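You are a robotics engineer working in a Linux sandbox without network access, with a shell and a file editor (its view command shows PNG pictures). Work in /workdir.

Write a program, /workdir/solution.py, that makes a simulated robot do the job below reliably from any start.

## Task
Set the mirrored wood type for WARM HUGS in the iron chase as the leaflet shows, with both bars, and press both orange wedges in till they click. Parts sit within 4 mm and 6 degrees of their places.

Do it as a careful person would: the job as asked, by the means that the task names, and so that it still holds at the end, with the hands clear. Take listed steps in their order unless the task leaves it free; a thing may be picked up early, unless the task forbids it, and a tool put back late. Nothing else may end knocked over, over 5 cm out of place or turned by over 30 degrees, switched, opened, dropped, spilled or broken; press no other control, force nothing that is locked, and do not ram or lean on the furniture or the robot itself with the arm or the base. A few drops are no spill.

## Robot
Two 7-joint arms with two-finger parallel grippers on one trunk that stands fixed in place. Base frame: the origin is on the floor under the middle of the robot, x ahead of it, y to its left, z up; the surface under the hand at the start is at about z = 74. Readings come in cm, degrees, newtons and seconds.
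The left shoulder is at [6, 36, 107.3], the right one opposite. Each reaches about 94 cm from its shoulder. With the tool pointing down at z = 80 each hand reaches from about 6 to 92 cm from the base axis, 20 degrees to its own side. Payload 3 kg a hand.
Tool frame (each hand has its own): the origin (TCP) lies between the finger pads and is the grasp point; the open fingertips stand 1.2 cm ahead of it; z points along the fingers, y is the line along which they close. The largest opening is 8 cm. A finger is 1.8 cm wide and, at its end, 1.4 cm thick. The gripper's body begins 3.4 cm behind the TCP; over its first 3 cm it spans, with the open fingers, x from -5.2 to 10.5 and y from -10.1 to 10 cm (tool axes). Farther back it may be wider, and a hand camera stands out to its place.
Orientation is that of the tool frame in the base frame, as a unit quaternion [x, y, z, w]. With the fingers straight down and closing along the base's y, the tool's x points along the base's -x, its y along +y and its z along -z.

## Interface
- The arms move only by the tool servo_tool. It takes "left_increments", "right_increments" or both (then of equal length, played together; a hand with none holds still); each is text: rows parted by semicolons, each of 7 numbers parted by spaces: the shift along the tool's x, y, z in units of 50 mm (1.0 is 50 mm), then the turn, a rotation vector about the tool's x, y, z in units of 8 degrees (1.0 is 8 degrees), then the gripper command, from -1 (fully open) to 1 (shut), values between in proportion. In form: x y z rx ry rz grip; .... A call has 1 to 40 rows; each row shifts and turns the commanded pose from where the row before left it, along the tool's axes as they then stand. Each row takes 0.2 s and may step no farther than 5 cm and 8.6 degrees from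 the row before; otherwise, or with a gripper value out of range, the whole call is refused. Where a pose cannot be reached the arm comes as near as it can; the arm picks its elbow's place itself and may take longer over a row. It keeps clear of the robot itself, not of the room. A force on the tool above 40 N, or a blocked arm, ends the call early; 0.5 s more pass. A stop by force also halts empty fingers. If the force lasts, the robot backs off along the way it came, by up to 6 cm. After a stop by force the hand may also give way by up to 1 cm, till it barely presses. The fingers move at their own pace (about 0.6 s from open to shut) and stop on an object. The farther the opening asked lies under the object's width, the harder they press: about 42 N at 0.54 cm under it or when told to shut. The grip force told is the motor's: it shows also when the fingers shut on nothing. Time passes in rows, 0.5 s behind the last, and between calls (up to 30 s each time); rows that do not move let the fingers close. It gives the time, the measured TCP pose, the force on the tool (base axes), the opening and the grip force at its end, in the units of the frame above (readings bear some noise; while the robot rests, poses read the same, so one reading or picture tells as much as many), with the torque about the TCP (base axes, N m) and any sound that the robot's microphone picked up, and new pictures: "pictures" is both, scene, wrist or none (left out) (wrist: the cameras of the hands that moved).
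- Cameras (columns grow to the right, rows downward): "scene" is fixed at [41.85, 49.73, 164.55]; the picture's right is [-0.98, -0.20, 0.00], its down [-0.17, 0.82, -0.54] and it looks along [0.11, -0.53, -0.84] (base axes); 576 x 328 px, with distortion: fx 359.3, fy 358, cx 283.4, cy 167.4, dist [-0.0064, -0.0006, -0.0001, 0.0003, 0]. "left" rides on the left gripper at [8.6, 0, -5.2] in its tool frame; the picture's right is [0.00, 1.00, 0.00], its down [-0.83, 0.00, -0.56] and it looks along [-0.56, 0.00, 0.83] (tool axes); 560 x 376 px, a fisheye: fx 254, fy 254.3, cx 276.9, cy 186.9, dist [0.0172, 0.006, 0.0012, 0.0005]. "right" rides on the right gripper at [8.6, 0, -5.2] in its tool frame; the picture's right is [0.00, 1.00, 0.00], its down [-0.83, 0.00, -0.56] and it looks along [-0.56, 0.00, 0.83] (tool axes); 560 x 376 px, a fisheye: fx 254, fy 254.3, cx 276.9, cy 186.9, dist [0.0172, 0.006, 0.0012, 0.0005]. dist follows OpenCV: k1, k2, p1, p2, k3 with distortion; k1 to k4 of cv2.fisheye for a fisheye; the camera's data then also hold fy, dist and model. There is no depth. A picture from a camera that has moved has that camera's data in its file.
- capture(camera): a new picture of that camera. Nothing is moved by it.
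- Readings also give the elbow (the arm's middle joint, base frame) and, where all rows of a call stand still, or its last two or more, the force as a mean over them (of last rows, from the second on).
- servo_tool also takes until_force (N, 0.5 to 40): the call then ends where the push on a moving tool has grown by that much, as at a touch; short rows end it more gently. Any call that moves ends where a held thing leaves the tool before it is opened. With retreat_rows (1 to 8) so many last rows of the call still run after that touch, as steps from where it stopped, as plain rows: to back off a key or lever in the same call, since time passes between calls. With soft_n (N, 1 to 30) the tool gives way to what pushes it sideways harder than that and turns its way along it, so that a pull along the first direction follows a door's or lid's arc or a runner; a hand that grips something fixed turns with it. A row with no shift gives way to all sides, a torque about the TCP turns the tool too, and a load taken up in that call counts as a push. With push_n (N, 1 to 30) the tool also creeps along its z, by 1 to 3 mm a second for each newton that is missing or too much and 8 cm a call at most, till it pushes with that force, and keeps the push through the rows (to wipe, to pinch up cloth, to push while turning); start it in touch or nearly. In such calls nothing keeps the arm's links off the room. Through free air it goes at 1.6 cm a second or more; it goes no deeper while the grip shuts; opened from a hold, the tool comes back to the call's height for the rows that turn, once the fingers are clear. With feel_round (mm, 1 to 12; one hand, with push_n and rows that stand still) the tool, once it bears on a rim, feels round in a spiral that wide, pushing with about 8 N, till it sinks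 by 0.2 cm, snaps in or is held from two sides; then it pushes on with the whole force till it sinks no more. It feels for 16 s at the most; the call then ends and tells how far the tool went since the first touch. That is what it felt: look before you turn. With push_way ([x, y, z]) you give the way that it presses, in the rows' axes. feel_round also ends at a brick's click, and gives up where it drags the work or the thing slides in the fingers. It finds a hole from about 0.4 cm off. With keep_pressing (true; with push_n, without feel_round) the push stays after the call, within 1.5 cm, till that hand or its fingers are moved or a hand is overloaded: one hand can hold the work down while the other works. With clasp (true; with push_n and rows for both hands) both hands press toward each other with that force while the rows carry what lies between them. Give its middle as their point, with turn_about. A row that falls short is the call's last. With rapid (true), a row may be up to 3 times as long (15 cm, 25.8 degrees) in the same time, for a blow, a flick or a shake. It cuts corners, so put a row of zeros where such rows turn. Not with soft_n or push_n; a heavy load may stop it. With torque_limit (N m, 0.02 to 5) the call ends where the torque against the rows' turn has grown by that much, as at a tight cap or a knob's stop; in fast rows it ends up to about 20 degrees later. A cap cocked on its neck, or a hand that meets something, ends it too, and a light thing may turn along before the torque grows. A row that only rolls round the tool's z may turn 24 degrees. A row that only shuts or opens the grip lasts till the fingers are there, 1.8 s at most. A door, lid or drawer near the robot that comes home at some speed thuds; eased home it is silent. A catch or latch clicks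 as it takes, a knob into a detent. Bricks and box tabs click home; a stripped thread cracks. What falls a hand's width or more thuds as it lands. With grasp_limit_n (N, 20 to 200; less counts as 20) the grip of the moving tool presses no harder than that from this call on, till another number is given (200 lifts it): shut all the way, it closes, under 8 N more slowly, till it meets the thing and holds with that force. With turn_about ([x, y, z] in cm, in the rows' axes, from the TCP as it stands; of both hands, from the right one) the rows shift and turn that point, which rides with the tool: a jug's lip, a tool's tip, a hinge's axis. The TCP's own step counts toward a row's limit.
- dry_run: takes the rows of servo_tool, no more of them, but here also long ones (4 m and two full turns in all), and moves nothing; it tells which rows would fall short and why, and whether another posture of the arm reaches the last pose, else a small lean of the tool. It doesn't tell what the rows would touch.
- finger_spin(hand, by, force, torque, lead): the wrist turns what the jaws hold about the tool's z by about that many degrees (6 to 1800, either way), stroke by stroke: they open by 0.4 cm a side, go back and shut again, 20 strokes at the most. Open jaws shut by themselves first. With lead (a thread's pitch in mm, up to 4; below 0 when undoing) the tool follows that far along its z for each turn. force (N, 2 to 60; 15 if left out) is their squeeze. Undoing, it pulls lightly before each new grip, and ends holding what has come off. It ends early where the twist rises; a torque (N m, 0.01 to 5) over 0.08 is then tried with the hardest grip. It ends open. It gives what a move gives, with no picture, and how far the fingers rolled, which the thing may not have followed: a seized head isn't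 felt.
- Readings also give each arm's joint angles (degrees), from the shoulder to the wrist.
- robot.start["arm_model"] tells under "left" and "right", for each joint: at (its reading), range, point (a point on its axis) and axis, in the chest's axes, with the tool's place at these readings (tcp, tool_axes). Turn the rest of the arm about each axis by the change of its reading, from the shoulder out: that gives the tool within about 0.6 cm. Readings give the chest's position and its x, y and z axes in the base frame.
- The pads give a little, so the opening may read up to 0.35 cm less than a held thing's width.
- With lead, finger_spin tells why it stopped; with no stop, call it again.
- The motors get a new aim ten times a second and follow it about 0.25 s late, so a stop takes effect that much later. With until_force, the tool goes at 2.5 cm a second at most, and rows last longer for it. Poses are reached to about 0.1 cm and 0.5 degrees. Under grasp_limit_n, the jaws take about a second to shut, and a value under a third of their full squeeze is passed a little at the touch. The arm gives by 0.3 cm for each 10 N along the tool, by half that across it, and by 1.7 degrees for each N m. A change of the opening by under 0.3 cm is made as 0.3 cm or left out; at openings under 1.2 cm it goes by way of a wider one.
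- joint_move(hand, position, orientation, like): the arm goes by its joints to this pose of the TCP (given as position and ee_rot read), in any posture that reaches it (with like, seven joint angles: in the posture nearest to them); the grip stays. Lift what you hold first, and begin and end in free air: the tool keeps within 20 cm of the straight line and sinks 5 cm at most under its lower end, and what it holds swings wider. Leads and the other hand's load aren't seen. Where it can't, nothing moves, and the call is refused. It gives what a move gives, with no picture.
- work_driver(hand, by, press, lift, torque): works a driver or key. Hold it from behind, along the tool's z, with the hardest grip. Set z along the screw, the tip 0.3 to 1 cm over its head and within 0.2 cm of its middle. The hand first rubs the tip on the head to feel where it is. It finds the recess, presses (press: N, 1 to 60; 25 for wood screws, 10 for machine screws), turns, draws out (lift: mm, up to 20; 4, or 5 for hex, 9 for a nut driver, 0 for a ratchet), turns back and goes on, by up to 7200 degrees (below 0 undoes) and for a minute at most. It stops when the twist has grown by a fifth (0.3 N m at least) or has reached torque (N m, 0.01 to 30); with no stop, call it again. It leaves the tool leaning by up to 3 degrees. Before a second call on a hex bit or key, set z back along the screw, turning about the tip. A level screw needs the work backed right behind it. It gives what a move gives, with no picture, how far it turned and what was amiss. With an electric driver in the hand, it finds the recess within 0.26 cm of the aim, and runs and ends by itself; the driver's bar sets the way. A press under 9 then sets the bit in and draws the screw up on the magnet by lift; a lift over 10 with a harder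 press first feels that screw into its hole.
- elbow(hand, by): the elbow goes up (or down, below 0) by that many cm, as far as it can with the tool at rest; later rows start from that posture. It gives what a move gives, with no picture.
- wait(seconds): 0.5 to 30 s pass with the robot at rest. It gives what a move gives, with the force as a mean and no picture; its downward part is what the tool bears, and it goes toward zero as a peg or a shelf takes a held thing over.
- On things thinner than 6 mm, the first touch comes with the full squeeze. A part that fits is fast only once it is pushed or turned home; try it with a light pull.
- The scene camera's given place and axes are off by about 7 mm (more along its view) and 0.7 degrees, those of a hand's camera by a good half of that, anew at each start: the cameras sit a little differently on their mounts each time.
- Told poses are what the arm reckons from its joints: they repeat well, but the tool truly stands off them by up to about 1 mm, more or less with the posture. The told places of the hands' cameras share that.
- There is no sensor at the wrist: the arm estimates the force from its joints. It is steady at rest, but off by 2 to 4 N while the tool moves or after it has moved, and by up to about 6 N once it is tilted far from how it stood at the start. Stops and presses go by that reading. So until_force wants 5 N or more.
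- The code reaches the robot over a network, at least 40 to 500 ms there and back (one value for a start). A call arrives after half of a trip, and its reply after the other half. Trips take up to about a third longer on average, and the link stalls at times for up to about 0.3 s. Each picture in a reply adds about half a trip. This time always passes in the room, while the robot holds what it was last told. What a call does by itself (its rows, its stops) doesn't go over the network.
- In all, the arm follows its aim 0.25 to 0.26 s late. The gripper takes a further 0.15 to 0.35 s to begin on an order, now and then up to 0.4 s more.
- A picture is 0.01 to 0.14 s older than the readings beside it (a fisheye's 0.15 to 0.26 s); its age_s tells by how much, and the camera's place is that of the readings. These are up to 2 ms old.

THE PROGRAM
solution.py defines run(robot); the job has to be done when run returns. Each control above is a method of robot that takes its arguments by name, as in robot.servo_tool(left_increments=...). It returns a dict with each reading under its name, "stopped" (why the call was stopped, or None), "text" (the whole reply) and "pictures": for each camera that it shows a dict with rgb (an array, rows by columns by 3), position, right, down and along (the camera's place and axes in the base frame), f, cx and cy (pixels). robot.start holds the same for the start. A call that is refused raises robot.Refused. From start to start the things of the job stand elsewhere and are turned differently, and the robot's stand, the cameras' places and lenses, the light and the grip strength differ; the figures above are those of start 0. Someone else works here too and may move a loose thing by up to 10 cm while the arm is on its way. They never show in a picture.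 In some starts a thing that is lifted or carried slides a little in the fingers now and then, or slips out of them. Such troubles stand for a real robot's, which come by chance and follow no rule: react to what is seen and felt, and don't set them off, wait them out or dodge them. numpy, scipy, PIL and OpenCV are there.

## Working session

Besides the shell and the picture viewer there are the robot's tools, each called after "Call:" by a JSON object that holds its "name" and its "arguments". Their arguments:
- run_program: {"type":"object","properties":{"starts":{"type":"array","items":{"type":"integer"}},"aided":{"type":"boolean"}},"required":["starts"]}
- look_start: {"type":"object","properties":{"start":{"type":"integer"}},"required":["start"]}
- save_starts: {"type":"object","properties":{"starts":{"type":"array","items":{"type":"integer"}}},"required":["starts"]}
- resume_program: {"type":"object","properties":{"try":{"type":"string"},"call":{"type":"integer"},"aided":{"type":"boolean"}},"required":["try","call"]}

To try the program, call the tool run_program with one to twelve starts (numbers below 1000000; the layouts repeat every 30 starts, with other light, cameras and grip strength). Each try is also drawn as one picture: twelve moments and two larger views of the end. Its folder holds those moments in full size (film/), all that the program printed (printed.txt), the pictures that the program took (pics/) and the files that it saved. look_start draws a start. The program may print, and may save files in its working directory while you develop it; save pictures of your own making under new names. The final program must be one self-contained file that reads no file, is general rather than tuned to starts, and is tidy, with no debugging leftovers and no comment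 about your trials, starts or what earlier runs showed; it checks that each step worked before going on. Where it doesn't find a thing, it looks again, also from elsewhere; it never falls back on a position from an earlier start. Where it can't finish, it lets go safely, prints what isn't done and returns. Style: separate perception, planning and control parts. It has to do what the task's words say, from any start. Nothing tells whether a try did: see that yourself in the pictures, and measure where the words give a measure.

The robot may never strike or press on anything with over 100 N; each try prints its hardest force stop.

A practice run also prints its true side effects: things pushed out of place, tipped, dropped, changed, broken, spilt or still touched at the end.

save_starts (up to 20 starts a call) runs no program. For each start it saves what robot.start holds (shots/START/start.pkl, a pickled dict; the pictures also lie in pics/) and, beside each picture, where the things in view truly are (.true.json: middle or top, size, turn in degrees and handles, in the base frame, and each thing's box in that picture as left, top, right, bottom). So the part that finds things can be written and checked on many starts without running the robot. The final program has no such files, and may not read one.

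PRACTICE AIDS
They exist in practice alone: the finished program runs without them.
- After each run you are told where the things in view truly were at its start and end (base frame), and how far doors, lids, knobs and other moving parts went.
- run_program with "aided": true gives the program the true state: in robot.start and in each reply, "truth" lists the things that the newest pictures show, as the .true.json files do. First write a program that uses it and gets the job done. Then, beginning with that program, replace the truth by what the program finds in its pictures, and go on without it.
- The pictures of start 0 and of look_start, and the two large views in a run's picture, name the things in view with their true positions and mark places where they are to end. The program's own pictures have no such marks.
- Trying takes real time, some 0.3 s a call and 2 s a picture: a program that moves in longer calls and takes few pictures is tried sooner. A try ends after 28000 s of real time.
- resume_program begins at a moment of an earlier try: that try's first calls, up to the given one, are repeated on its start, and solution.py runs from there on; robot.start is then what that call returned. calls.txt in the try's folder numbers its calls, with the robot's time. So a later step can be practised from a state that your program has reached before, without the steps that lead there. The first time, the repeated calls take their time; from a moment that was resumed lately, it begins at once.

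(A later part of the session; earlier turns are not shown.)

```bash
cd /workdir && cat src/32_parts.py src/33_bench.py
```

```text
# --- Finding the parts -------------------------------------------------------

GLYPH_SCALE, GLYPH_HALF = 8, 2.5
GLYPH_YAWS = np.arange(0, 360, 6)
GLYPH_DISC = np.linalg.norm(grid_on(Pose(), GLYPH_HALF, GLYPH_SCALE), axis=-1) < GLYPH_HALF
SLOPES = [turn(turn(Z, way) @ X, 20) for way in range(0, 360, 45)]
FAR, CLOSE = 4.5, 11.0
LEAST_SCORE = {"block": 0.62, "wedge": 0.55, "bar": 0.45}


def stamp(shape, yaw, half, scale, blur):
    """A block's inked face as a chart on that face would show it."""
    count, fine = 2 * int(half * scale) + 1, 4
    image = np.zeros((count * fine,) * 2, np.uint8)
    loops = [(loop @ turn(Z, -yaw)[:2, :2])[:, ::-1] * scale * fine + (count * fine - 1) / 2
             for loop in shape.loops]
    cv2.fillPoly(image, [np.rint(loop * 16).astype(np.int32) for loop in loops], 1, shift=4)
    image = cv2.resize(image.astype(np.float32), (count, count), interpolation=cv2.INTER_AREA)
    return cv2.GaussianBlur(image, (0, 0), blur * scale)


def standardised(rows):
    return unit(rows - rows.mean(-1, keepdims=True)).astype(np.float32)


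STAMPS = standardised(np.array([stamp(shape, yaw, GLYPH_HALF, GLYPH_SCALE, 0.12)[GLYPH_DISC]
                                for shape in BLOCKS.values() for yaw in GLYPH_YAWS]))


def by_score(guess):
    return -guess[0]


class Sighting:
    """A part in a picture: for each shape it might have, scores and poses, the best first."""

    def __init__(self, guesses, detail=0.0, doubt=0.15):
        guesses = {shape: sorted(found, key=by_score) for shape, found in guesses.items()}
        self.shape = max(guesses, key=lambda shape: guesses[shape][0][0])
        self.score, self.pose = guesses[self.shape][0]
        self.guesses = {shape: found for shape, found in guesses.items() if found[0][0] > self.score - doubt}
        self.detail, self.name = detail, None

    def fallen(self):
        return self.shape.kind == "block" and self.pose.R[2, 2] < 0.5

    def worth(self):
        return min(self.detail, CLOSE) * self.score ** 2

    def solids(self):
        return self.shape.solids_at(self.pose)

    def overlaps(self, other):
        near = np.linalg.norm(self.pose.p - other.pose.p) < 1.8
        return near or gap(self.solids(), other.solids()) < -0.7


def summits(chart, image, blur, least):
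    """The places on a chart where the smoothed image peaks."""
    soft = cv2.GaussianBlur(image, (0, 0), blur * chart.scale)
    return chart.points[(soft == cv2.dilate(soft, disc(3 * chart.scale))) & (soft > least)]


def in_full_view(view, point, radius):
    ring = point + radius * np.array([turn(Z, way) @ X for way in range(0, 360, 30)])
    return view.shows(np.vstack([point, ring])).all()


def grade(match):
    """Spreads out correlations, as the letters' bold faces differ only in their slits."""
    return 1 - 0.9 * np.sqrt(np.clip(1 - match, 0, 1))


def match_glyphs(view, plane, known):
    """For each block, the turns at which its glyph matches the ink near the plane's origin."""
    chart = Chart(view, plane, GLYPH_HALF + 1, GLYPH_SCALE, known)
    windows = sliding_window_view(chart(view.ink), GLYPH_DISC.shape)
    matches = standardised(windows[:, :, GLYPH_DISC].reshape(-1, STAMPS.shape[1])) @ STAMPS.T
    places = grid_on(Pose(), 1, GLYPH_SCALE).reshape(-1, 3) - (BODY / 2 + RELIEF) * Z
    scores, spots = (a.reshape(len(BLOCKS), -1) for a in (grade(matches.max(0)), matches.argmax(0)))
    guesses = {}
    for shape, score, spot in zip(BLOCKS.values(), scores, spots):
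        peaks = (score >= np.roll(score, 1)) & (score > np.roll(score, -1)) & (score > score.max() - 0.1)
        guesses[shape] = [(float(score[i]), plane @ Pose(places[spot[i]], turn(Z, GLYPH_YAWS[i])))
                          for i in np.union1d(np.flatnonzero(peaks), [score.argmax()])]
    return Sighting(guesses)


class Blob:
    """The paint round a point, seen along the ray, to compare a part's silhouette with."""

    def __init__(self, view, point, colour, known, half=3.5):
        ray = unit(point - view.pose.p)
        side = unit(np.cross(ray, X))
        self.plane = Pose(point, np.column_stack([side, np.cross(ray, side), ray]))
        self.chart = Chart(view, self.plane, half, 10, known)
        self.eye = self.plane.inverse() @ view.pose.p
        self.body = self.chart(view.paint(*PART_PAINTS[colour]))
        self.ink = self.chart(view.paint("ink"))
        self.middle = np.average(self.chart.points, (0, 1), self.body + 1e-9)

    def drawn(self, points):
        rays = self.plane.inverse() @ points - self.eye
        flat = (self.eye - rays * self.eye[2] / rays[:, 2:])[:, 1::-1]
        return np.rint((flat * self.chart.scale + len(self.body) // 2) * 16).astype(np.int32)

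    def cover(self, shape, pose):
        body, ink = np.zeros_like(self.body), np.zeros_like(self.body)
        cv2.fillConvexPoly(body, cv2.convexHull(self.drawn(pose @ shape.vertices)), 1, shift=4)
        body *= self.chart.open
        shared = (body * self.body).sum()
        if shape.loops and pose.R[:, 2] @ self.plane.R[:, 2] < -0.1:
            face = np.insert(shape.loops[0], 2, BODY / 2 + RELIEF, axis=1)
            cv2.fillPoly(ink, [self.drawn(pose @ face)], 1, shift=4)
        stained = 0.7 * (np.abs(ink - self.ink) * body).sum()
        return float((shared - stained) / (body.sum() + self.body.sum() - shared + 1))


def match_silhouettes(view, bench, point, shapes, known):
    """Tries each way that these shapes can lie against the blob of their paint."""
    blob = Blob(view, point, shapes[0].colour, known)
    ground, guesses = bench.ground(blob.middle), {}
    for shape in shapes:
        guesses[shape] = []
        for stance in shape.stances[1:] if shape.loops else shape.stances:
            place = view.toward(blob.middle, shape.resting(point, stance, ground).p[2])
            poses = [Pose(place, turn(Z, yaw) @ stance) for yaw in range(0, 360, 12)]
            scores = np.array([blob.cover(shape, pose) for pose in poses])
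            best = scores.argmax()
            guesses[shape] += [(scores[i], poses[i]) for i in (best, best - len(poses) // 2)]
    return Sighting(guesses)


def sight_block(view, bench, point, missing, known):
    """A block by its glyph, level or leaning, or else a missing one that has fallen over."""
    face = view.toward(point, bench.ground(point) + BODY + RELIEF)
    found = match_glyphs(view, Pose(face), known)
    if 0.4 < found.score < 0.82 and bench.uneven(face, 3.5):
        leaning = max((match_glyphs(view, Pose(face + 0.2 * Z, R), known) for R in SLOPES), key=lambda s: s.score)
        found = leaning if leaning.score > found.score + 0.03 else found
    if found.score > 0.64:
        return [found]
    return [match_silhouettes(view, bench, point, missing, known)] if missing else []


def sight_bar(view, bench, shape, chart):
    """The longest stripe of the bar's paint with other colours on both sides of it."""
    painted, seen = chart(view.paint(shape.colour)), chart.open.astype(np.float32)
    if painted.sum() < 8 * chart.scale ** 2:
        return []
    score, pose = -1, None
    for yaw in range(0, 180, 6):
        core, near, far = (rectangle_filter(vec(*half), yaw, chart.scale, 10.5)
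                           for half in ((7.5, 0.6), (8.2, 1.5), (9.5, 2.6)))
        inside, around = (cv2.filter2D(painted, -1, k / k.sum()) for k in (core, far - near))
        shown = cv2.filter2D(seen, -1, core / core.sum())
        scores = (inside - 1.5 * around) / np.maximum(shown, 0.7) ** 0.5
        if scores.max() > score:
            score, pose = float(scores.max()), Pose(chart.points.reshape(-1, 3)[scores.argmax()], turn(Z, yaw))
    poses = [shape.resting(pose.p, pose.R @ stance, bench.ground(pose.p)) for stance in shape.stances]
    return [Sighting({shape: [(score, Pose(view.toward(pose.p, p.p[2]), p.R)) for p in poses]})]


def likeness(view, shape, pose, support, known=()):
    """How well a fitted part explains the picture, from 0 to about 1."""
    if shape.loops and pose.R[:, 2] @ unit(view.pose.p - pose.p) > 0.3 and pose.R[2, 2] > 0.5:
        chart = Chart(view, pose @ Pose((0, 0, BODY / 2 + RELIEF)), 2.2, 20)
        face = (np.abs(grid_on(Pose(), 2.2, 20)[..., :2]) < shape.size[:2] / 2 + 0.05).all(-1) & chart.open
        match = correlation(*(a.ravel() for a in (chart(view.ink), stamp(shape, 0, 2.2, 20, 0.075), face)))
        return 0.3 * support + 0.7 * float(grade(match)) + 0.1
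    if shape.kind == "bar":
        return support
    return 0.7 * support + 0.3 * Blob(view, pose.p, shape.colour, known).cover(shape, pose)


def measure(view, bench, shape, guess, known):
    """Fits a part as it lies level and, where the ground is uneven, as it leans."""
    hiding = known + bench.chase_solids()[1:]
    level = shape.resting(guess.p, shape.levelled(guess.R), bench.ground(guess.p))
    level = Pose(view.toward(guess.p, level.p[2]), level.R)
    pose, support = fit_part(view, shape, Prior(level, (0.6, 0.6, 0.02), (0.1, 0.1, 8)), hiding)
    best = (likeness(view, shape, pose, support, known), pose)
    if bench.uneven(np.vstack([pose.p, pose @ shape.vertices]), 0.8):
        pose, _ = fit_part(view, shape, Prior(guess, (0.6, 0.6, 0.4), (12, 12, 8)), hiding)
        sink = bench.headroom(shape, pose)
        pose = Pose(view.toward(pose.p, pose.p[2] - sink), pose.R) if abs(sink) < 0.6 else pose
        pose, support = fit_part(view, shape, Prior(pose, (0.3, 0.3, 0.08), (4, 4, 4)), hiding, (4, 3, 2))
        score = likeness(view, shape, pose, support, known)
        best = (score, pose) if score > best[0] + 0.03 else best
    return best


def examine(view, bench, sighting, known):
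    """The sighting with its likeliest guesses fitted to the picture."""
    ranked = sorted(((score, shape, pose) for shape, found in sighting.guesses.items() for score, pose in found),
                    key=by_score)
    guesses = {}
    for _, shape, pose in ranked[:10]:
        guesses.setdefault(shape, []).append(measure(view, bench, shape, pose, known))
    return Sighting(guesses, sighting.detail, 0.15 if sighting.fallen() else 0.05)


def sight_parts(view, bench, shapes, missing):
    """What the picture shows of the loose parts, measured where they are close."""
    known = bench.form_solids()
    masks = [box.grown(0.1) for box in known]
    chart = Chart(view, bench.table.pose.at_height(bench.height + 2), bench.table.size[:2] / 2, 3, masks)
    chart.open &= (view.detail(chart.points) > FAR) & ~bench.leaflet_floor().covers(chart.points)
    found = [s for shape in shapes if shape.kind == "bar" for s in sight_bar(view, bench, shape, chart)]
    if WEDGE in shapes:
        found += [match_silhouettes(view, bench, point, [WEDGE], masks)
                  for point in summits(chart, chart(view.paint("orange")), 0.8, 0.25) if in_full_view(view, point, 2)]
    if any(shape.kind == "block" for shape in shapes):
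        wooden = chart(view.paint("ink") + 0.4 * view.paint("brown") + 0.3 * view.paint("wood"))
        found += [s for point in summits(chart, wooden, 1, 0.15) if in_full_view(view, point, 2.3)
                  for s in sight_block(view, bench, point, missing, masks)]
    kept = []
    for sighting in sorted(found, key=lambda s: 0.3 * s.fallen() - s.score):
        if sighting.score > 0.45 and not any(sighting.overlaps(other) for other in kept):
            sighting.detail = float(view.detail(sighting.pose.p))
            sighting = examine(view, bench, sighting, known) if sighting.detail > CLOSE else sighting
            kept += [sighting] * (sighting.score > LEAST_SCORE[sighting.shape.kind])
    return kept


def measure_held(view, shape, held):
    """The held part's pose in the tool's axes, where it may have slid or pivoted, and its likeness."""
    prior = Prior(view.tool @ held, (0.4, 0.04, 0.3), (0.5, 8, 0.5), view.tool.R)
    slides = [(0, 0, 0), (0, 0.5, 0), (0.7, 0, 0), (-0.7, 0, 0), (0, 0, 15), (0, 0, -15)]
    best = (0, held)
    for x, z, pivot in slides:
        start = view.tool @ Pose((x, 0, z), turn(Y, pivot)) @ held
        pose, support = fit_part(view, shape, prior, [], (14, 9, 5, 3, 2, 2), start)
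        best = min(best, (likeness(view, shape, pose, support), view.tool.inverse() @ pose), key=by_score)
        if best[0] > 0.9:
            break
    return best


# --- What is known of the bench ----------------------------------------------

class Bench:
    """The fixtures, the parts that are set (in the chase's axes) and the loose ones."""

    def __init__(self, table, board, chase, leaflet):
        self.table, self.board, self.chase, self.leaflet = table, board, chase, leaflet
        self.form, self.sightings, self.in_hand = {}, [], None

    @property
    def height(self):
        return top_of(self.table)

    def leaflet_floor(self):
        """The part of the table that the leaflet stands on."""
        foot = self.leaflet.pose @ (self.leaflet.size * (-0.5, 0, 0.5))
        side = LEAFLET_SIZE[0] / 2 + 1
        frame = Pose(foot, turn(Z, heading(self.leaflet.pose.R[:, 1]) - 90))
        return span((-0.5, 25), (-side, side), (0, 1)).moved(frame)

    def chase_solids(self):
        return [box.moved(self.chase) for box in CHASE_SOLIDS]

    def form_solids(self, without=None):
        return [box for name, pose in self.form.items() if name != without
                for box in SHAPES[name].solids_at(self.chase @ pose)]

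    def things(self, without=None):
        """All that stands on the table, with margins for how well it is known."""
        boxes = [self.leaflet.grown(1.0), *self.chase_solids(), *self.form_solids(without)]
        for sighting in self.sightings:
            if without is None or sighting.name != without:
                margin = 0.1 if sighting.detail > CLOSE else 0.5
                boxes += [box.grown((margin, margin, 0.1)) for box in sighting.solids()]
        return boxes

    def obstacles(self, without=None):
        return [self.table, self.board.grown((0.3, 0.3, 0)), *self.things(without)]

    def ground(self, point):
        """The height of the level surface under a point."""
        levels = (self.board, self.chase_solids()[0])
        return max([self.height] + [top_of(box) for box in levels if box.covers(point, 0.3)])

    def uneven(self, points, radius):
        """Whether something at these points could lean on the chase or the board's edge."""
        at_edge = self.board.covers(points, radius).any() and not self.board.covers(points, -radius).all()
        return at_edge or self.chase_solids()[0].covers(points, radius).any()

    def headroom(self, shape, pose):
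        """How far a part is above whatever would bear it."""
        points = pose @ np.vstack([shape.vertices, shape.edges[:, :3]])
        floor = np.full(len(points), self.height)
        for box in (self.board, *self.chase_solids(), *self.form_solids()):
            under = box.covers(points, -0.1) & (points[:, 2] > top_of(box) - 0.7)
            floor = np.where(under, np.maximum(floor, top_of(box)), floor)
        return float((points[:, 2] - floor).min())

    def sighting(self, name):
        return next((s for s in self.sightings if s.name == name), None)

    def forget(self, name):
        self.form.pop(name, None)
        self.sightings = [s for s in self.sightings if s.name != name]

    def expect(self, name, pose):
        """Notes where a part has probably come to lie."""
        self.forget(name)
        self.sightings.append(Sighting({SHAPES[name]: [(0.9, pose)]}))
        self.sightings[-1].name = name

    def seat(self, name, pose):
        """Counts the part as set if it lies flat at its place; its neighbours close what gap is left."""
        place = PLACES[name]
        local = SHAPES[name].twin_near(self.chase.inverse() @ pose, place.R)
        slack = (0.4, 0.4, 0.25) if name in WEDGES else (0.7, 0.7, 0.25)
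        seated = (np.abs(local.p - place.p) < slack).all() and misturn(local.R, place.R) < 7
        if seated:
            self.forget(name)
            self.form[name] = local
        return seated

    def notice(self, view, sought=None):
        """Takes in what a picture shows; the sought part has to be found in it anew."""
        names = [name for name in PLACES if name not in self.form and name != self.in_hand]
        before = {s.name: s.pose.p for s in self.sightings}
        self.sightings = [s for s in self.sightings if not (sought and s.name == sought) and not gone(view, s)]
        standing = {s.name for s in self.sightings if not s.fallen()}
        missing = [BLOCKS[name] for name in names if name in BLOCKS and name not in standing]
        for new in sight_parts(view, self, list(dict.fromkeys(SHAPES[name] for name in names)), missing):
            rivals = [old for old in self.sightings if old.overlaps(new)]
            if all(old.worth() < 1.15 * new.worth() for old in rivals):
                self.sightings = [old for old in self.sightings if old not in rivals] + [new]
        self.hand_out(names, before)

    def hand_out(self, names, before):
        """Gives each name to one sighting; between equals, to the one nearest to where it was."""
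        merit = np.zeros((len(names), len(self.sightings)))
        for j, sighting in enumerate(self.sightings):
            sighting.name = None
            for i, name in enumerate(names):
                if SHAPES[name] in sighting.guesses:
                    away = np.linalg.norm(sighting.pose.p - before.get(name, self.chase @ PLACES[name].p))
                    merit[i, j] = sighting.guesses[SHAPES[name]][0][0] - 0.2 * sighting.fallen() + 0.02 / (1 + away)
        for i, j in zip(*linear_sum_assignment(merit, maximize=True)):
            if merit[i, j] > 0:
                self.sightings[j].name = names[i]

    def track_chase(self, view):
        """Measures the chase anew, as it is loose; false if the picture does not show it there."""
        hiding = self.form_solids() + view.load
        chase, support = fit_chase(view, self.chase, hiding)
        note("chase", chase.p - self.chase.p, heading(chase.R[:, 0]), support)  #dbg
        if support > 0.35:
            self.chase = chase
        return support > 0.35


def find_bench(views, height):
    board = find_board(views, height + BOARD)
    chase = board and find_chase(views, board)
    leaflet = board and find_leaflet(sorted(views, key=lambda view: -view.tool.p[2])[:4], board)
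    return Bench(find_table(views, board), board, chase, leaflet) if chase and leaflet else None


def gone(view, sighting):
    """Whether the picture plainly shows that a part is no longer where it was seen."""
    middle = sighting.pose.p
    if view.detail(middle) < FAR + 1 or not in_full_view(view, middle, 2.5):
        return False
    points = sighting.pose @ (sighting.shape.vertices * 0.3)
    return read(view.paint(*PART_PAINTS[sighting.shape.colour]), view.project(points)[None]).mean() < 0.1
```

```bash
cd /workdir && cat src/40_plan.py src/45_debug.py src/50_control.py
```

```text
# =============================================================================
# Planning
# =============================================================================

DOWN = np.diag([-1.0, 1.0, -1.0])
SHOULDER, WRIST = vec(6, 36, 107.3), 20.7
WIDEST = 8.0
TRAVEL_HEIGHT, CARRY_HEIGHT = 9.0, 7.0
TIP_FROM, TIP_TO = 50, -34
HANDOVER_OFFSET = 5.8


def upright(yaw):
    """The tool pointing down, with its camera looking along this heading."""
    return turn(Z, yaw) @ DOWN


def lean_and_yaw(R):
    lean = unit(np.cross(-Z, R[:, 2])) * angle_between(-Z, R[:, 2])
    return lean, heading(-(turn(lean, 1).T @ R)[:, 0])


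class Reach:
    """What one arm can get at."""

    def __init__(self, side):
        self.side, self.sign = side, 1 if side == "left" else -1
        self.shoulder = SHOULDER * (1, self.sign, 1)
        self.park = Pose((40, 42 * self.sign, 100), upright(-20 * self.sign))

    def easy_yaw(self, place):
        return heading(place - self.shoulder) - 45 * self.sign

    def yaw(self, pose):
        """The tool's yaw as the wrist's range counts it."""
        easy = self.easy_yaw(pose.p)
        return easy + wrap(lean_and_yaw(pose.R)[1] - easy)

    def strain(self, pose):
        """How awkward a pose is for the arm; infinite where it is out of reach."""
        stretch = np.linalg.norm(pose @ (-WRIST * Z) - self.shoulder)
        twist = abs(self.yaw(pose) - self.easy_yaw(pose.p))
        across = -self.sign * pose.p[1]
        if stretch > 78.5 or twist > 148 or across > 20:
            return np.inf
        return max(0, stretch - 73) / 2 + max(0, twist - 110) / 10 + max(0, across) / 5

    def path(self, poses, step, swing=8.4):
        """The poses with others between them, at most a step and a swing apart."""
        path = poses[:1]
        for a, b in zip(poses, poses[1:]):
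            first, last = (np.r_[pose.p, lean_and_yaw(pose.R)[0], self.yaw(pose)] for pose in (a, b))
            change = last - first
            rows = max(np.linalg.norm(change[:3]) / step, (np.linalg.norm(change[3:6]) + abs(change[6])) / swing)
            for state in np.linspace(first, last, int(np.ceil(rows - 1e-6)) + 1)[1:]:
                path.append(Pose(state[:3], turn(state[3:6], 1) @ upright(state[6])))
        return path


REACHES = [Reach("left"), Reach("right")]


def plan_route(bench, reach, start, goal, opening, load):
    """Up, across and down again, higher or nearer to the robot where something is in the way."""
    moving = [box.grown(0.4) for box in finger_solids(opening) + HAND_BODY + load]
    obstacles = bench.obstacles()
    for lift, retreat in sorted(itertools.product((0, 3, 8), (0, 6, 12, 20)), key=sum):
        height = bench.height + (CARRY_HEIGHT if load else TRAVEL_HEIGHT) + lift
        ends = [pose.at_height(max(pose.p[2], height)) for pose in (start, goal)]
        limit = max(start.p[0], goal.p[0]) - retreat
        way = [ends[0], *(pose.shifted(min(0, limit - pose.p[0]) * X) for pose in ends), ends[1]]
        if all(gap([box.moved(pose) for box in moving], obstacles) > -0.3 for pose in reach.path(way, 2.5)[1:-1]):
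            return way + [goal]
    return None


def plan_surveys(bench):
    """Views from above that together show all of the table where parts can lie."""
    middle = bench.board.pose.at_height(bench.height)
    return [(reach, middle @ Pose((x, y * reach.sign, z), upright(yaw * reach.sign)))
            for reach in REACHES
            for x, y, z, yaw in ((-14, 12, 19, 0), (-14, 34, 19, 0), (8, 38, 20, 0), (8, 14, 21, 0))]


def plan_calibration(bench, reach):
    """Views of the chase from several sides and heights."""
    middle = bench.chase @ (RAIL * Z)
    away = (middle - reach.shoulder) * (1, 1, 0)
    middle = middle - unit(away) * max(0, np.linalg.norm(away) - 74)
    views = []
    for yaw, ahead, aside, height, pitch in ((0, 0, 0, 11, 0), (0, -5, 0, 9, -22), (-90, 0, -7, 11, 0),
                                             (-90, 0, 0, 17, 0), (-165, 0, 0, 10, 0), (-90, 2, 7, 9, 0),
                                             (-90, 0, 0, 5.5, 0)):
        R = upright(yaw * reach.sign)
        views.append(Pose(middle + R @ vec(-ahead, aside * reach.sign, -height), R @ turn(Y, pitch)))
    return [pose for pose in views if reach.strain(pose) < np.inf]


def plan_looks(bench, shape, point, pick):
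    """Close views of a part, first those from where the hand goes on to take it."""
    obstacles, looks = bench.obstacles(), []
    for reach in REACHES:
        sideways = unit(np.cross(point - reach.shoulder, Z))
        wanted = lean_and_yaw(pick.tool.R)[1] if pick else reach.easy_yaw(point)
        for lean, swing in itertools.product((0, 15, 30), range(-180, 180, 30)):
            R = turn(sideways, lean) @ upright(wanted + swing)
            pose = Pose(point - (9.5 if shape.kind == "bar" else 6.5) * R[:, 2], R)
            cost = reach.strain(pose) + lean / 8 + abs(swing) / 30 + 8 * (bool(pick) and pick.reach is not reach)
            looks.append((cost, reach, pose))
    for cost, reach, pose in sorted(looks, key=lambda look: look[0]):
        if cost < np.inf and gap(hand_solids(pose, WIDEST), obstacles) > 0.5:
            yield reach, pose


# --- Taking a part -----------------------------------------------------------

class Pick:
    """A grasp and what it is for: to set the part, tip it up, roll it over or just move it."""

    def __init__(self, reach, purpose, tool, pose, width, cost):
        self.reach, self.purpose, self.tool, self.width = reach, purpose, tool, width
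        self.held = tool.inverse() @ pose
        self.cost = cost + reach.strain(tool)
        self.opening = None


def grasp(shape, pose, closing, overlap, pitch=0, along=0, skew=0):
    """The tool over the part's upper face, with the fingertips this far down its sides."""
    axis = np.abs(pose.R[2]).argmax()
    up = pose.R[:, axis] * np.sign(pose.R[2, axis])
    level = turn(up, skew) @ np.column_stack([np.cross(up, closing), closing, -up])
    R = level @ turn(Y, pitch)
    tips = pose.p + up * (shape.size[axis] / 2 - overlap) + level[:, 0] * along
    return Pose(tips - TIP * R[:, 2], R)


def setting_axes(reach, name):
    """The part's axes in the tool's while it is set."""
    return upright(0 if name in WEDGES else -90 * reach.sign).T @ PLACES[name].R


def list_picks(bench, reach, name, pose):
    shape = SHAPES[name]
    standing = shape.twin_near(pose, turn(Z, heading(pose.R[:, 0]))).R[2, 2] > 0.7
    axes = [axis for axis in range(3) if axis != np.abs(pose.R[2]).argmax() and shape.size[axis] < 6
            and (shape.kind, axis) not in (("wedge", 1), ("wedge", 2))]
    for axis, sign in itertools.product(axes, (1, -1)):
        closing, width = sign * pose.R[:, axis], shape.size[axis]
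        if shape.loops and axis == 2:
            width += RELIEF

        def pick(purpose, cost, *args, **options):
            return Pick(reach, purpose, grasp(shape, pose, closing, *args, **options), pose, width, cost)

        if standing:
            direct = pick("set", 0, 0.8 if name in FIRST_ROW else 0.65)
            direct.held = shape.twin_near(direct.held, setting_axes(reach, name))
            if misturn(direct.held.R, setting_axes(reach, name)) < 1:
                direct.cost += reach.strain(bench.chase @ PLACES[name] @ direct.held.inverse())
                yield direct
        elif shape.kind == "bar":
            yield pick("roll", 0, 0.75, along=HANDOVER_OFFSET)
        elif axis != 2:
            tip = pick("tip", 0, 0.55 if shape.kind == "wedge" else 0.8, TIP_FROM)
            foot_to_robot = pose.R[0, 2] > 0.7 or pose.R[2, 2] < -0.7
            if foot_to_robot and abs(lean_and_yaw(tip.tool.R)[1]) < 30:
                yield tip
        for (overlap, a), (pitch, b), (skew, c) in itertools.product(
                ((0.9, 0), (0.6, 3)), ((0, 0), (15, 3), (-15, 3), (30, 6), (-30, 6)), ((0, 0), (20, 20), (-20, 20))):
            yield pick("move", 50 + a + b + c, overlap, pitch, skew=skew)


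def plan_picks(bench, name, pose, purposes=("set", "tip", "roll", "move")):
    """The grasps that the hand has room for, the most useful first."""
    obstacles = bench.obstacles(without=name)
    picks = [pick for reach in REACHES for pick in list_picks(bench, reach, name, pose)
             if pick.purpose in purposes and pick.cost < np.inf]
    for pick in sorted(picks, key=lambda p: p.cost):
        for spare in (1.8, 0.8):
            pick.opening = pick.width + spare + 1.5 * (pick.cost > 70)
            if gap(hand_solids(pick.tool, pick.opening), obstacles) > 0.05:
                yield pick
                break


# --- Putting a part down on the board ----------------------------------------

def plan_stopovers(bench, reach, name, held, tool, purpose, fussy):
    """Tool poses that leave the held part on a free spot, and how it will lie there.

    If fussy, only those from which the next grasp gets the part nearer to being set.
    """
    shape = SHAPES[name]
    if purpose == "tip":
        foot = -held.R[:, 2]
        pitch = -np.degrees(np.arctan2(foot[0], foot[2]))
        turns = [DOWN @ turn(Y, TIP_TO if abs(pitch) > 70 else max(TIP_TO, pitch))]
    else:
        level = shape.levelled(tool.R @ held.R) @ held.R.T
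        square = turn(Z, -lean_and_yaw(level)[1]) @ level
        turns = [turn(Z, yaw) @ square for yaw in range(0, 360, 30)]
        turns.sort(key=lambda R: abs(reach.yaw(Pose(tool.p, R)) - reach.yaw(tool)))
    spots = grid_on(bench.board.pose, bench.board.size[:2] / 2 - 4, 0.5).reshape(-1, 3)
    costs = np.linalg.norm(spots - tool.p, axis=1) + 0.7 * np.linalg.norm(spots - bench.chase @ (-12 * X), axis=1)
    things, obstacles = bench.things(), bench.obstacles()
    opening = float(np.abs(held.R[1]) @ shape.size) + 0.8
    for spot in spots[np.argsort(costs)]:
        if gap([Box(Pose(spot + Z), (5, 5, 2))], things) < 0:
            continue
        for R in turns:
            pose = shape.resting(spot, R @ held.R, top_of(bench.board))
            lying = shape.resting(spot, shape.levelled(pose.R), top_of(bench.board))
            goal = pose @ held.inverse()
            if (reach.strain(goal) > 4 or not bench.board.covers(pose @ shape.vertices, -1.5).all()
                    or gap(shape.solids_at(pose), things) < 1.5 or gap(hand_solids(goal, opening), things) < 0.5):
                continue
            goal = goal.shifted(max(0, 0.2 - gap(hand_solids(goal, opening), obstacles)) * Z)
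            onward = plan_picks(bench, name, lying, ("set", "tip", "roll"))
            if not fussy or any(pick.cost < 5 for pick in onward):
                yield goal, lying


# --- Setting a part in the chase ---------------------------------------------

def plan_setting(bench, reach, name, held, attempt):
    """The tool's way from over the chase until the part is home; each leg is to lower or to push.

    The fingers have no room between the rows, so the part is let go from as low as they can get.
    """
    shape, place = SHAPES[name], PLACES[name]
    head, left = ((place @ shape.vertices)[:, i].max() for i in (0, 1))
    back = side = 0.0
    for other, pose in bench.form.items():
        near, far = (f(pose @ SHAPES[other].vertices, axis=0) for f in (np.min, np.max))
        if PLACES[other].p[0] > place.p[0] + 0.5 and near[1] < left + 1 and far[1] > left - shape.size[0] - 1:
            back = max(back, head - near[0])
        elif abs(PLACES[other].p[0] - place.p[0]) < 0.5 and PLACES[other].p[1] > place.p[1]:
            side = max(side, left - near[1])

    def tool(x, y, z, pitch=0):
        return bench.chase @ Pose(place.p + (x, y, z), turn(X, pitch) @ place.R) @ held.inverse()

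    if shape.kind == "block":
        back, side = back + 0.25 + 0.1 * attempt, side + 0.25 + 0.1 * attempt
        low = [(-back, -side), (0.1, 0.1)]
    elif shape.kind == "bar":
        back = back + 0.22 + 0.1 * attempt
        low = [(-back, 0), (0.08, 0)]
    else:
        low = [(-0.1, (0, 0.13, -0.13, 0.25, -0.25)[attempt])]
    opening, obstacles = float(np.abs(held.R[1]) @ shape.size) + 0.5, bench.chase_solids() + bench.form_solids()
    drop = next((z for z in np.arange(0.12, 2.5, 0.05)
                 if all(gap(hand_solids(tool(x, y, z), opening), obstacles) > 0.17 for x, y in low)), 2.5)
    if shape.kind == "wedge":
        return [("lower", tool(*low[0], 2.2)), ("lower", tool(*low[0], drop))]
    if shape.kind == "bar":
        s, drop = reach.sign, drop + 0.08
        pitch = -s * np.degrees(np.arcsin(np.clip((drop - RAIL + 0.45) / (BAR[0] / 2), 0.06, 0.14)))
        return [("lower", tool(-back, -0.3 * s, 3.2, pitch)), ("lower", tool(-back, -0.3 * s, drop, pitch)),
                ("push", tool(-back, 0.2 * s, drop, pitch)), ("push", tool(0.08, 0.17 * s, drop, pitch))]
    if left - shape.size[0] - side > 0.15 - INNER[1]:
        return [("lower", tool(-back, -side, 2.8)), ("lower", tool(-back, -side, drop)),
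                ("push", tool(0.1, 0.1, drop))]
    over, home = max(drop, RAIL + 0.3), 0.13 + 0.07 * attempt
    return [("lower", tool(-back, -side, 2.8)), ("lower", tool(-back, -side, over)),
            ("push", tool(-back, home, over)), ("lower", tool(-back, home - 0.03, drop)),
            ("push", tool(0.1, 0.08, drop))]


def plan_handover(bench, giver, taker, held):
    """Tool poses in which one hand shows a bar and the other takes it by its other two faces."""
    shape = BARS["reglet"]
    giving = Pose((46, HANDOVER_OFFSET * giver.sign, bench.height + 16), turn(Y, 45) @ upright(-90 * giver.sign))
    R = turn(Y, -45) @ upright(-90 * taker.sign)
    bar = shape.twin_near(giving @ held, R @ UPSIDE_DOWN)
    R = bar.R @ UPSIDE_DOWN
    taking = Pose(bar @ vec(HANDOVER_OFFSET, 0, BAR[2] / 2 - 0.9 + TIP), R)
    return giving, taking, taking.inverse() @ bar


import pickle, time
LOG = {"n": 0, "clock": 0, "truth": []}
np.set_printoptions(suppress=True, linewidth=250, precision=2)
TRUE_NAMES = {'heart': 'heart block', 'snowflake': 'snowflake block', 'fir': 'fir block', 'reglet': 'brown reglet bar', 'foot stick': 'blue foot stick', 'left wedge': 'orange quoin wedge', 'right wedge': 'orange quoin wedge', **{c: f'letter {c.lower()} block' for c in 'MRAWSGUH'}}
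def note(*a):
    def f(v):
        if isinstance(v, (float, np.floating)): return '%.2f' % v
        if isinstance(v, tuple): return '(' + ' '.join(f(x) for x in v) + ')'
        return str(v)
    with open('log.txt', 'a') as o: o.write('%6.1f ' % LOG['clock'] + ' '.join(f(v) for v in a) + '\n')
def log_reply(arm, reply, part, options):
    LOG['clock'] = reply['clock']
    if reply.get('truth'): LOG['truth'] = reply['truth']
    note('   .', arm.side[0], part[-1].p, arm.pose.p - part[-1].p, '%.1f' % misturn(arm.pose.R, part[-1].R), 'F', arm.force, 'w', arm.opening, options.get('until_force', ''), (reply['stopped'] or '')[:110], reply.get('heard') or '', [l[:150] for l in reply['text'].split('\n') if 'short' in l] or '')
def log_view(arm, picture, reply):
    LOG['n'] += 1; m = arm.camera.mount
    pickle.dump((picture, arm.pose.p, arm.pose.R, reply.get('truth'), arm.opening, (m.p, m.R), LOG.get('state') and LOG['state']()), open('v%03d_%s.pkl' % (LOG['n'], arm.side), 'wb'))
    note('view', LOG['n'], arm.side)
def true_of(name, p):
    found = [t for t in LOG['truth'] if t['name'] == TRUE_NAMES[name]]
    return min(found, key=lambda t: np.linalg.norm(p - t['centre'])) if found else None
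def versus(name, pose):
    t = true_of(name, pose.p)
    if not t: return ''
    lift = 0.1 if name in BLOCKS else 0
    return 'vs truth %s yaw %.1f tilt %.0f/%d' % (pose.p + lift * Z - t['centre'], wrap(heading(pose.R[:, 0]) - t['yaw'], 360 / min(2, len(SHAPES[name].twins))), angle_between(pose.R[:, 2], Z), t['tilt'])
def log_bench(bench):
    def state():
        box = lambda b: (b.pose.p, b.pose.R, b.size)
        return dict(table=box(bench.table), board=box(bench.board), leaflet=box(bench.leaflet), chase=(bench.chase.p, bench.chase.R), form={n: (p.p, p.R) for n, p in bench.form.items()}, hand=bench.in_hand,
                    loose=[(s.name, [n for n in SHAPES if SHAPES[n] is s.shape][0], s.pose.p, s.pose.R, s.score, s.detail) for s in bench.sightings])
    LOG['state'] = state
    note('BENCH', bench.board.pose.p, bench.board.size, bench.chase.p, [(s.name, round(float(s.score), 2)) for s in bench.sightings])
def log_sighting(name, s):
    if s is None: return note('SIGHT', name, 'none')
    score, pose = s.guesses[SHAPES[name]][0]
    note('SIGHT', name, score, s.detail, pose.p, heading(pose.R[:, 0]), angle_between(pose.R[:, 2], Z), versus(name, pose), [round(float(g[0]), 2) for gs in s.guesses.values() for g in gs][:5])
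def log_hold(job, name, score, held):
    note('HOLD', name, score, held.p - job.held.p, turn_vector(held.R @ job.held.R.T), versus(name, job.arm.pose @ held))
def log_setting(bench, name, score, pose):
    local = SHAPES[name].twin_near(bench.chase.inverse() @ pose, PLACES[name].R)
    note('SET', name, score, local.p - PLACES[name].p, turn_vector(local.R @ PLACES[name].R.T), versus(name, pose))


# =============================================================================
# Control
# =============================================================================

class Setback(Exception):
    """A step did not go as planned; the job lets go safely, looks again and tries anew."""


class Arm:
    """One arm.  The robot takes steps from its commanded pose, which is followed here as the aim."""

    def __init__(self, robot, reach, sounds):
        self.robot, self.reach, self.side, self.sounds = robot, reach, reach.side, sounds
        self.camera = Camera()
        self.asked, self.held_width, self.load = WIDEST, None, []
        self.take_in(robot.start)
        self.aim, self.doubt = self.pose, 0.02 ** 2

    def take_in(self, reply):
        rotation = Rotation.from_quat(reply[self.side + "_ee_rot"]).as_matrix()
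        self.pose = Pose(reply[self.side + "_position"], rotation)
        self.force = np.array(reply[self.side + "_ft_force"], float)
        self.opening = reply[self.side + "_gripper_width"]
        self.sounds += [sound for sound in ("snap", "pop") for _ in range(str(reply.get("heard")).count(sound))]

    def rows(self, poses):
        steps = [a.inverse() @ b for a, b in zip(poses, poses[1:])]
        grip = float(np.clip(1 - 2 * self.asked / WIDEST, -1, 1))
        rows = [(*step.p / 5, *turn_vector(step.R) / 8, grip) for step in steps]
        return {self.side + "_increments": "; ".join(" ".join(f"{v:.6f}" for v in row) for row in rows)}

    def play(self, poses, **options):
        """Runs the rows through these poses and gives the last reply."""
        for first in range(0, len(poses) - 1, 40):
            part = poses[first:first + 41]
            reply = self.robot.servo_tool(**self.rows(part), **options)
            self.take_in(reply)
            self.aim = part[-1]
            self.doubt += (0.003 * np.linalg.norm(part[-1].p - part[0].p)) ** 2
            log_reply(self, reply, part, options)  #dbg
            if reply["stopped"]:
                self.aim, self.doubt = self.pose, 0.05 ** 2
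                if "as was asked" in reply["stopped"]:
                    self.aim = min(self.reach.path(part, 0.01), key=lambda pose: np.linalg.norm(pose.p - self.pose.p))
                    break
                raise Setback(reply["stopped"])
        if self.held_width and abs(self.opening - self.held_width) > 0.35:
            raise Setback("the part has slipped")
        return reply

    def move(self, *way, step=4.5):
        """Through free air, where the measured pose tells what the commanded one is."""
        poses = self.reach.path([self.aim, *way], step)
        self.play(poses + poses[-1:] * (len(poses) == 1))
        error = self.pose.p - self.aim.p
        if np.linalg.norm(error) > 0.4 or misturn(self.pose.R, self.aim.R) > 2:
            self.aim, self.doubt = self.pose, 0.05 ** 2
            if np.linalg.norm(error) > 2.5:
                raise Setback("the arm fell short")
            return
        gain = self.doubt / (self.doubt + 0.045 ** 2)
        self.aim, self.doubt = self.aim.shifted(gain * error), self.doubt * (1 - gain)

    def push(self, goal, step):
        """In touch with something, which holds the tool off its aim."""
        poses = self.reach.path([self.aim, goal], step)
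        self.play(poses + poses[-1:])

    def feel(self, goal, step=0.3, force=8):
        """Goes until it meets something; gives how far short of the goal that is."""
        poses = self.reach.path([self.aim, goal], step)
        reply = self.play(poses + poses[-1:] * (len(poses) == 1), until_force=force)
        return float(np.linalg.norm(self.pose.p - goal.p)) if reply["stopped"] else 0.0

    def grip(self, opening):
        self.asked = opening
        self.play([self.aim] * 2)

    def clasp(self, width, tolerance):
        """Shuts on a part of this width; false if there is none between the fingers."""
        self.grip(width - 0.8)
        found = -0.35 < self.opening - width < tolerance
        self.held_width = self.opening if found else None
        return found

    def release(self, spare):
        width, self.held_width, self.load = self.held_width or self.opening, None, []
        self.grip(width + spare)

    def look(self):
        reply = self.play([self.aim] * 2, pictures="wrist")
        picture = reply["pictures"].get(self.side) or self.robot.capture(camera=self.side)["pictures"][self.side]
        log_view(self, picture, reply)  #dbg
        load = [box.moved(self.pose) for box in self.load]
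        return View(picture, self.camera, self.pose, hand_solids(self.pose, self.opening), load)

    def can_follow(self, way):
        poses = self.reach.path([self.aim, *way], 20, 30)
        reply = self.robot.dry_run(**self.rows((poses + poses[-1:])[:41]))
        note("dry", self.side, way[-1].p, reply["text"][:160]) if "fall short" in reply["text"] else None  #dbg
        return self.side + " hand would fall short" not in reply
```

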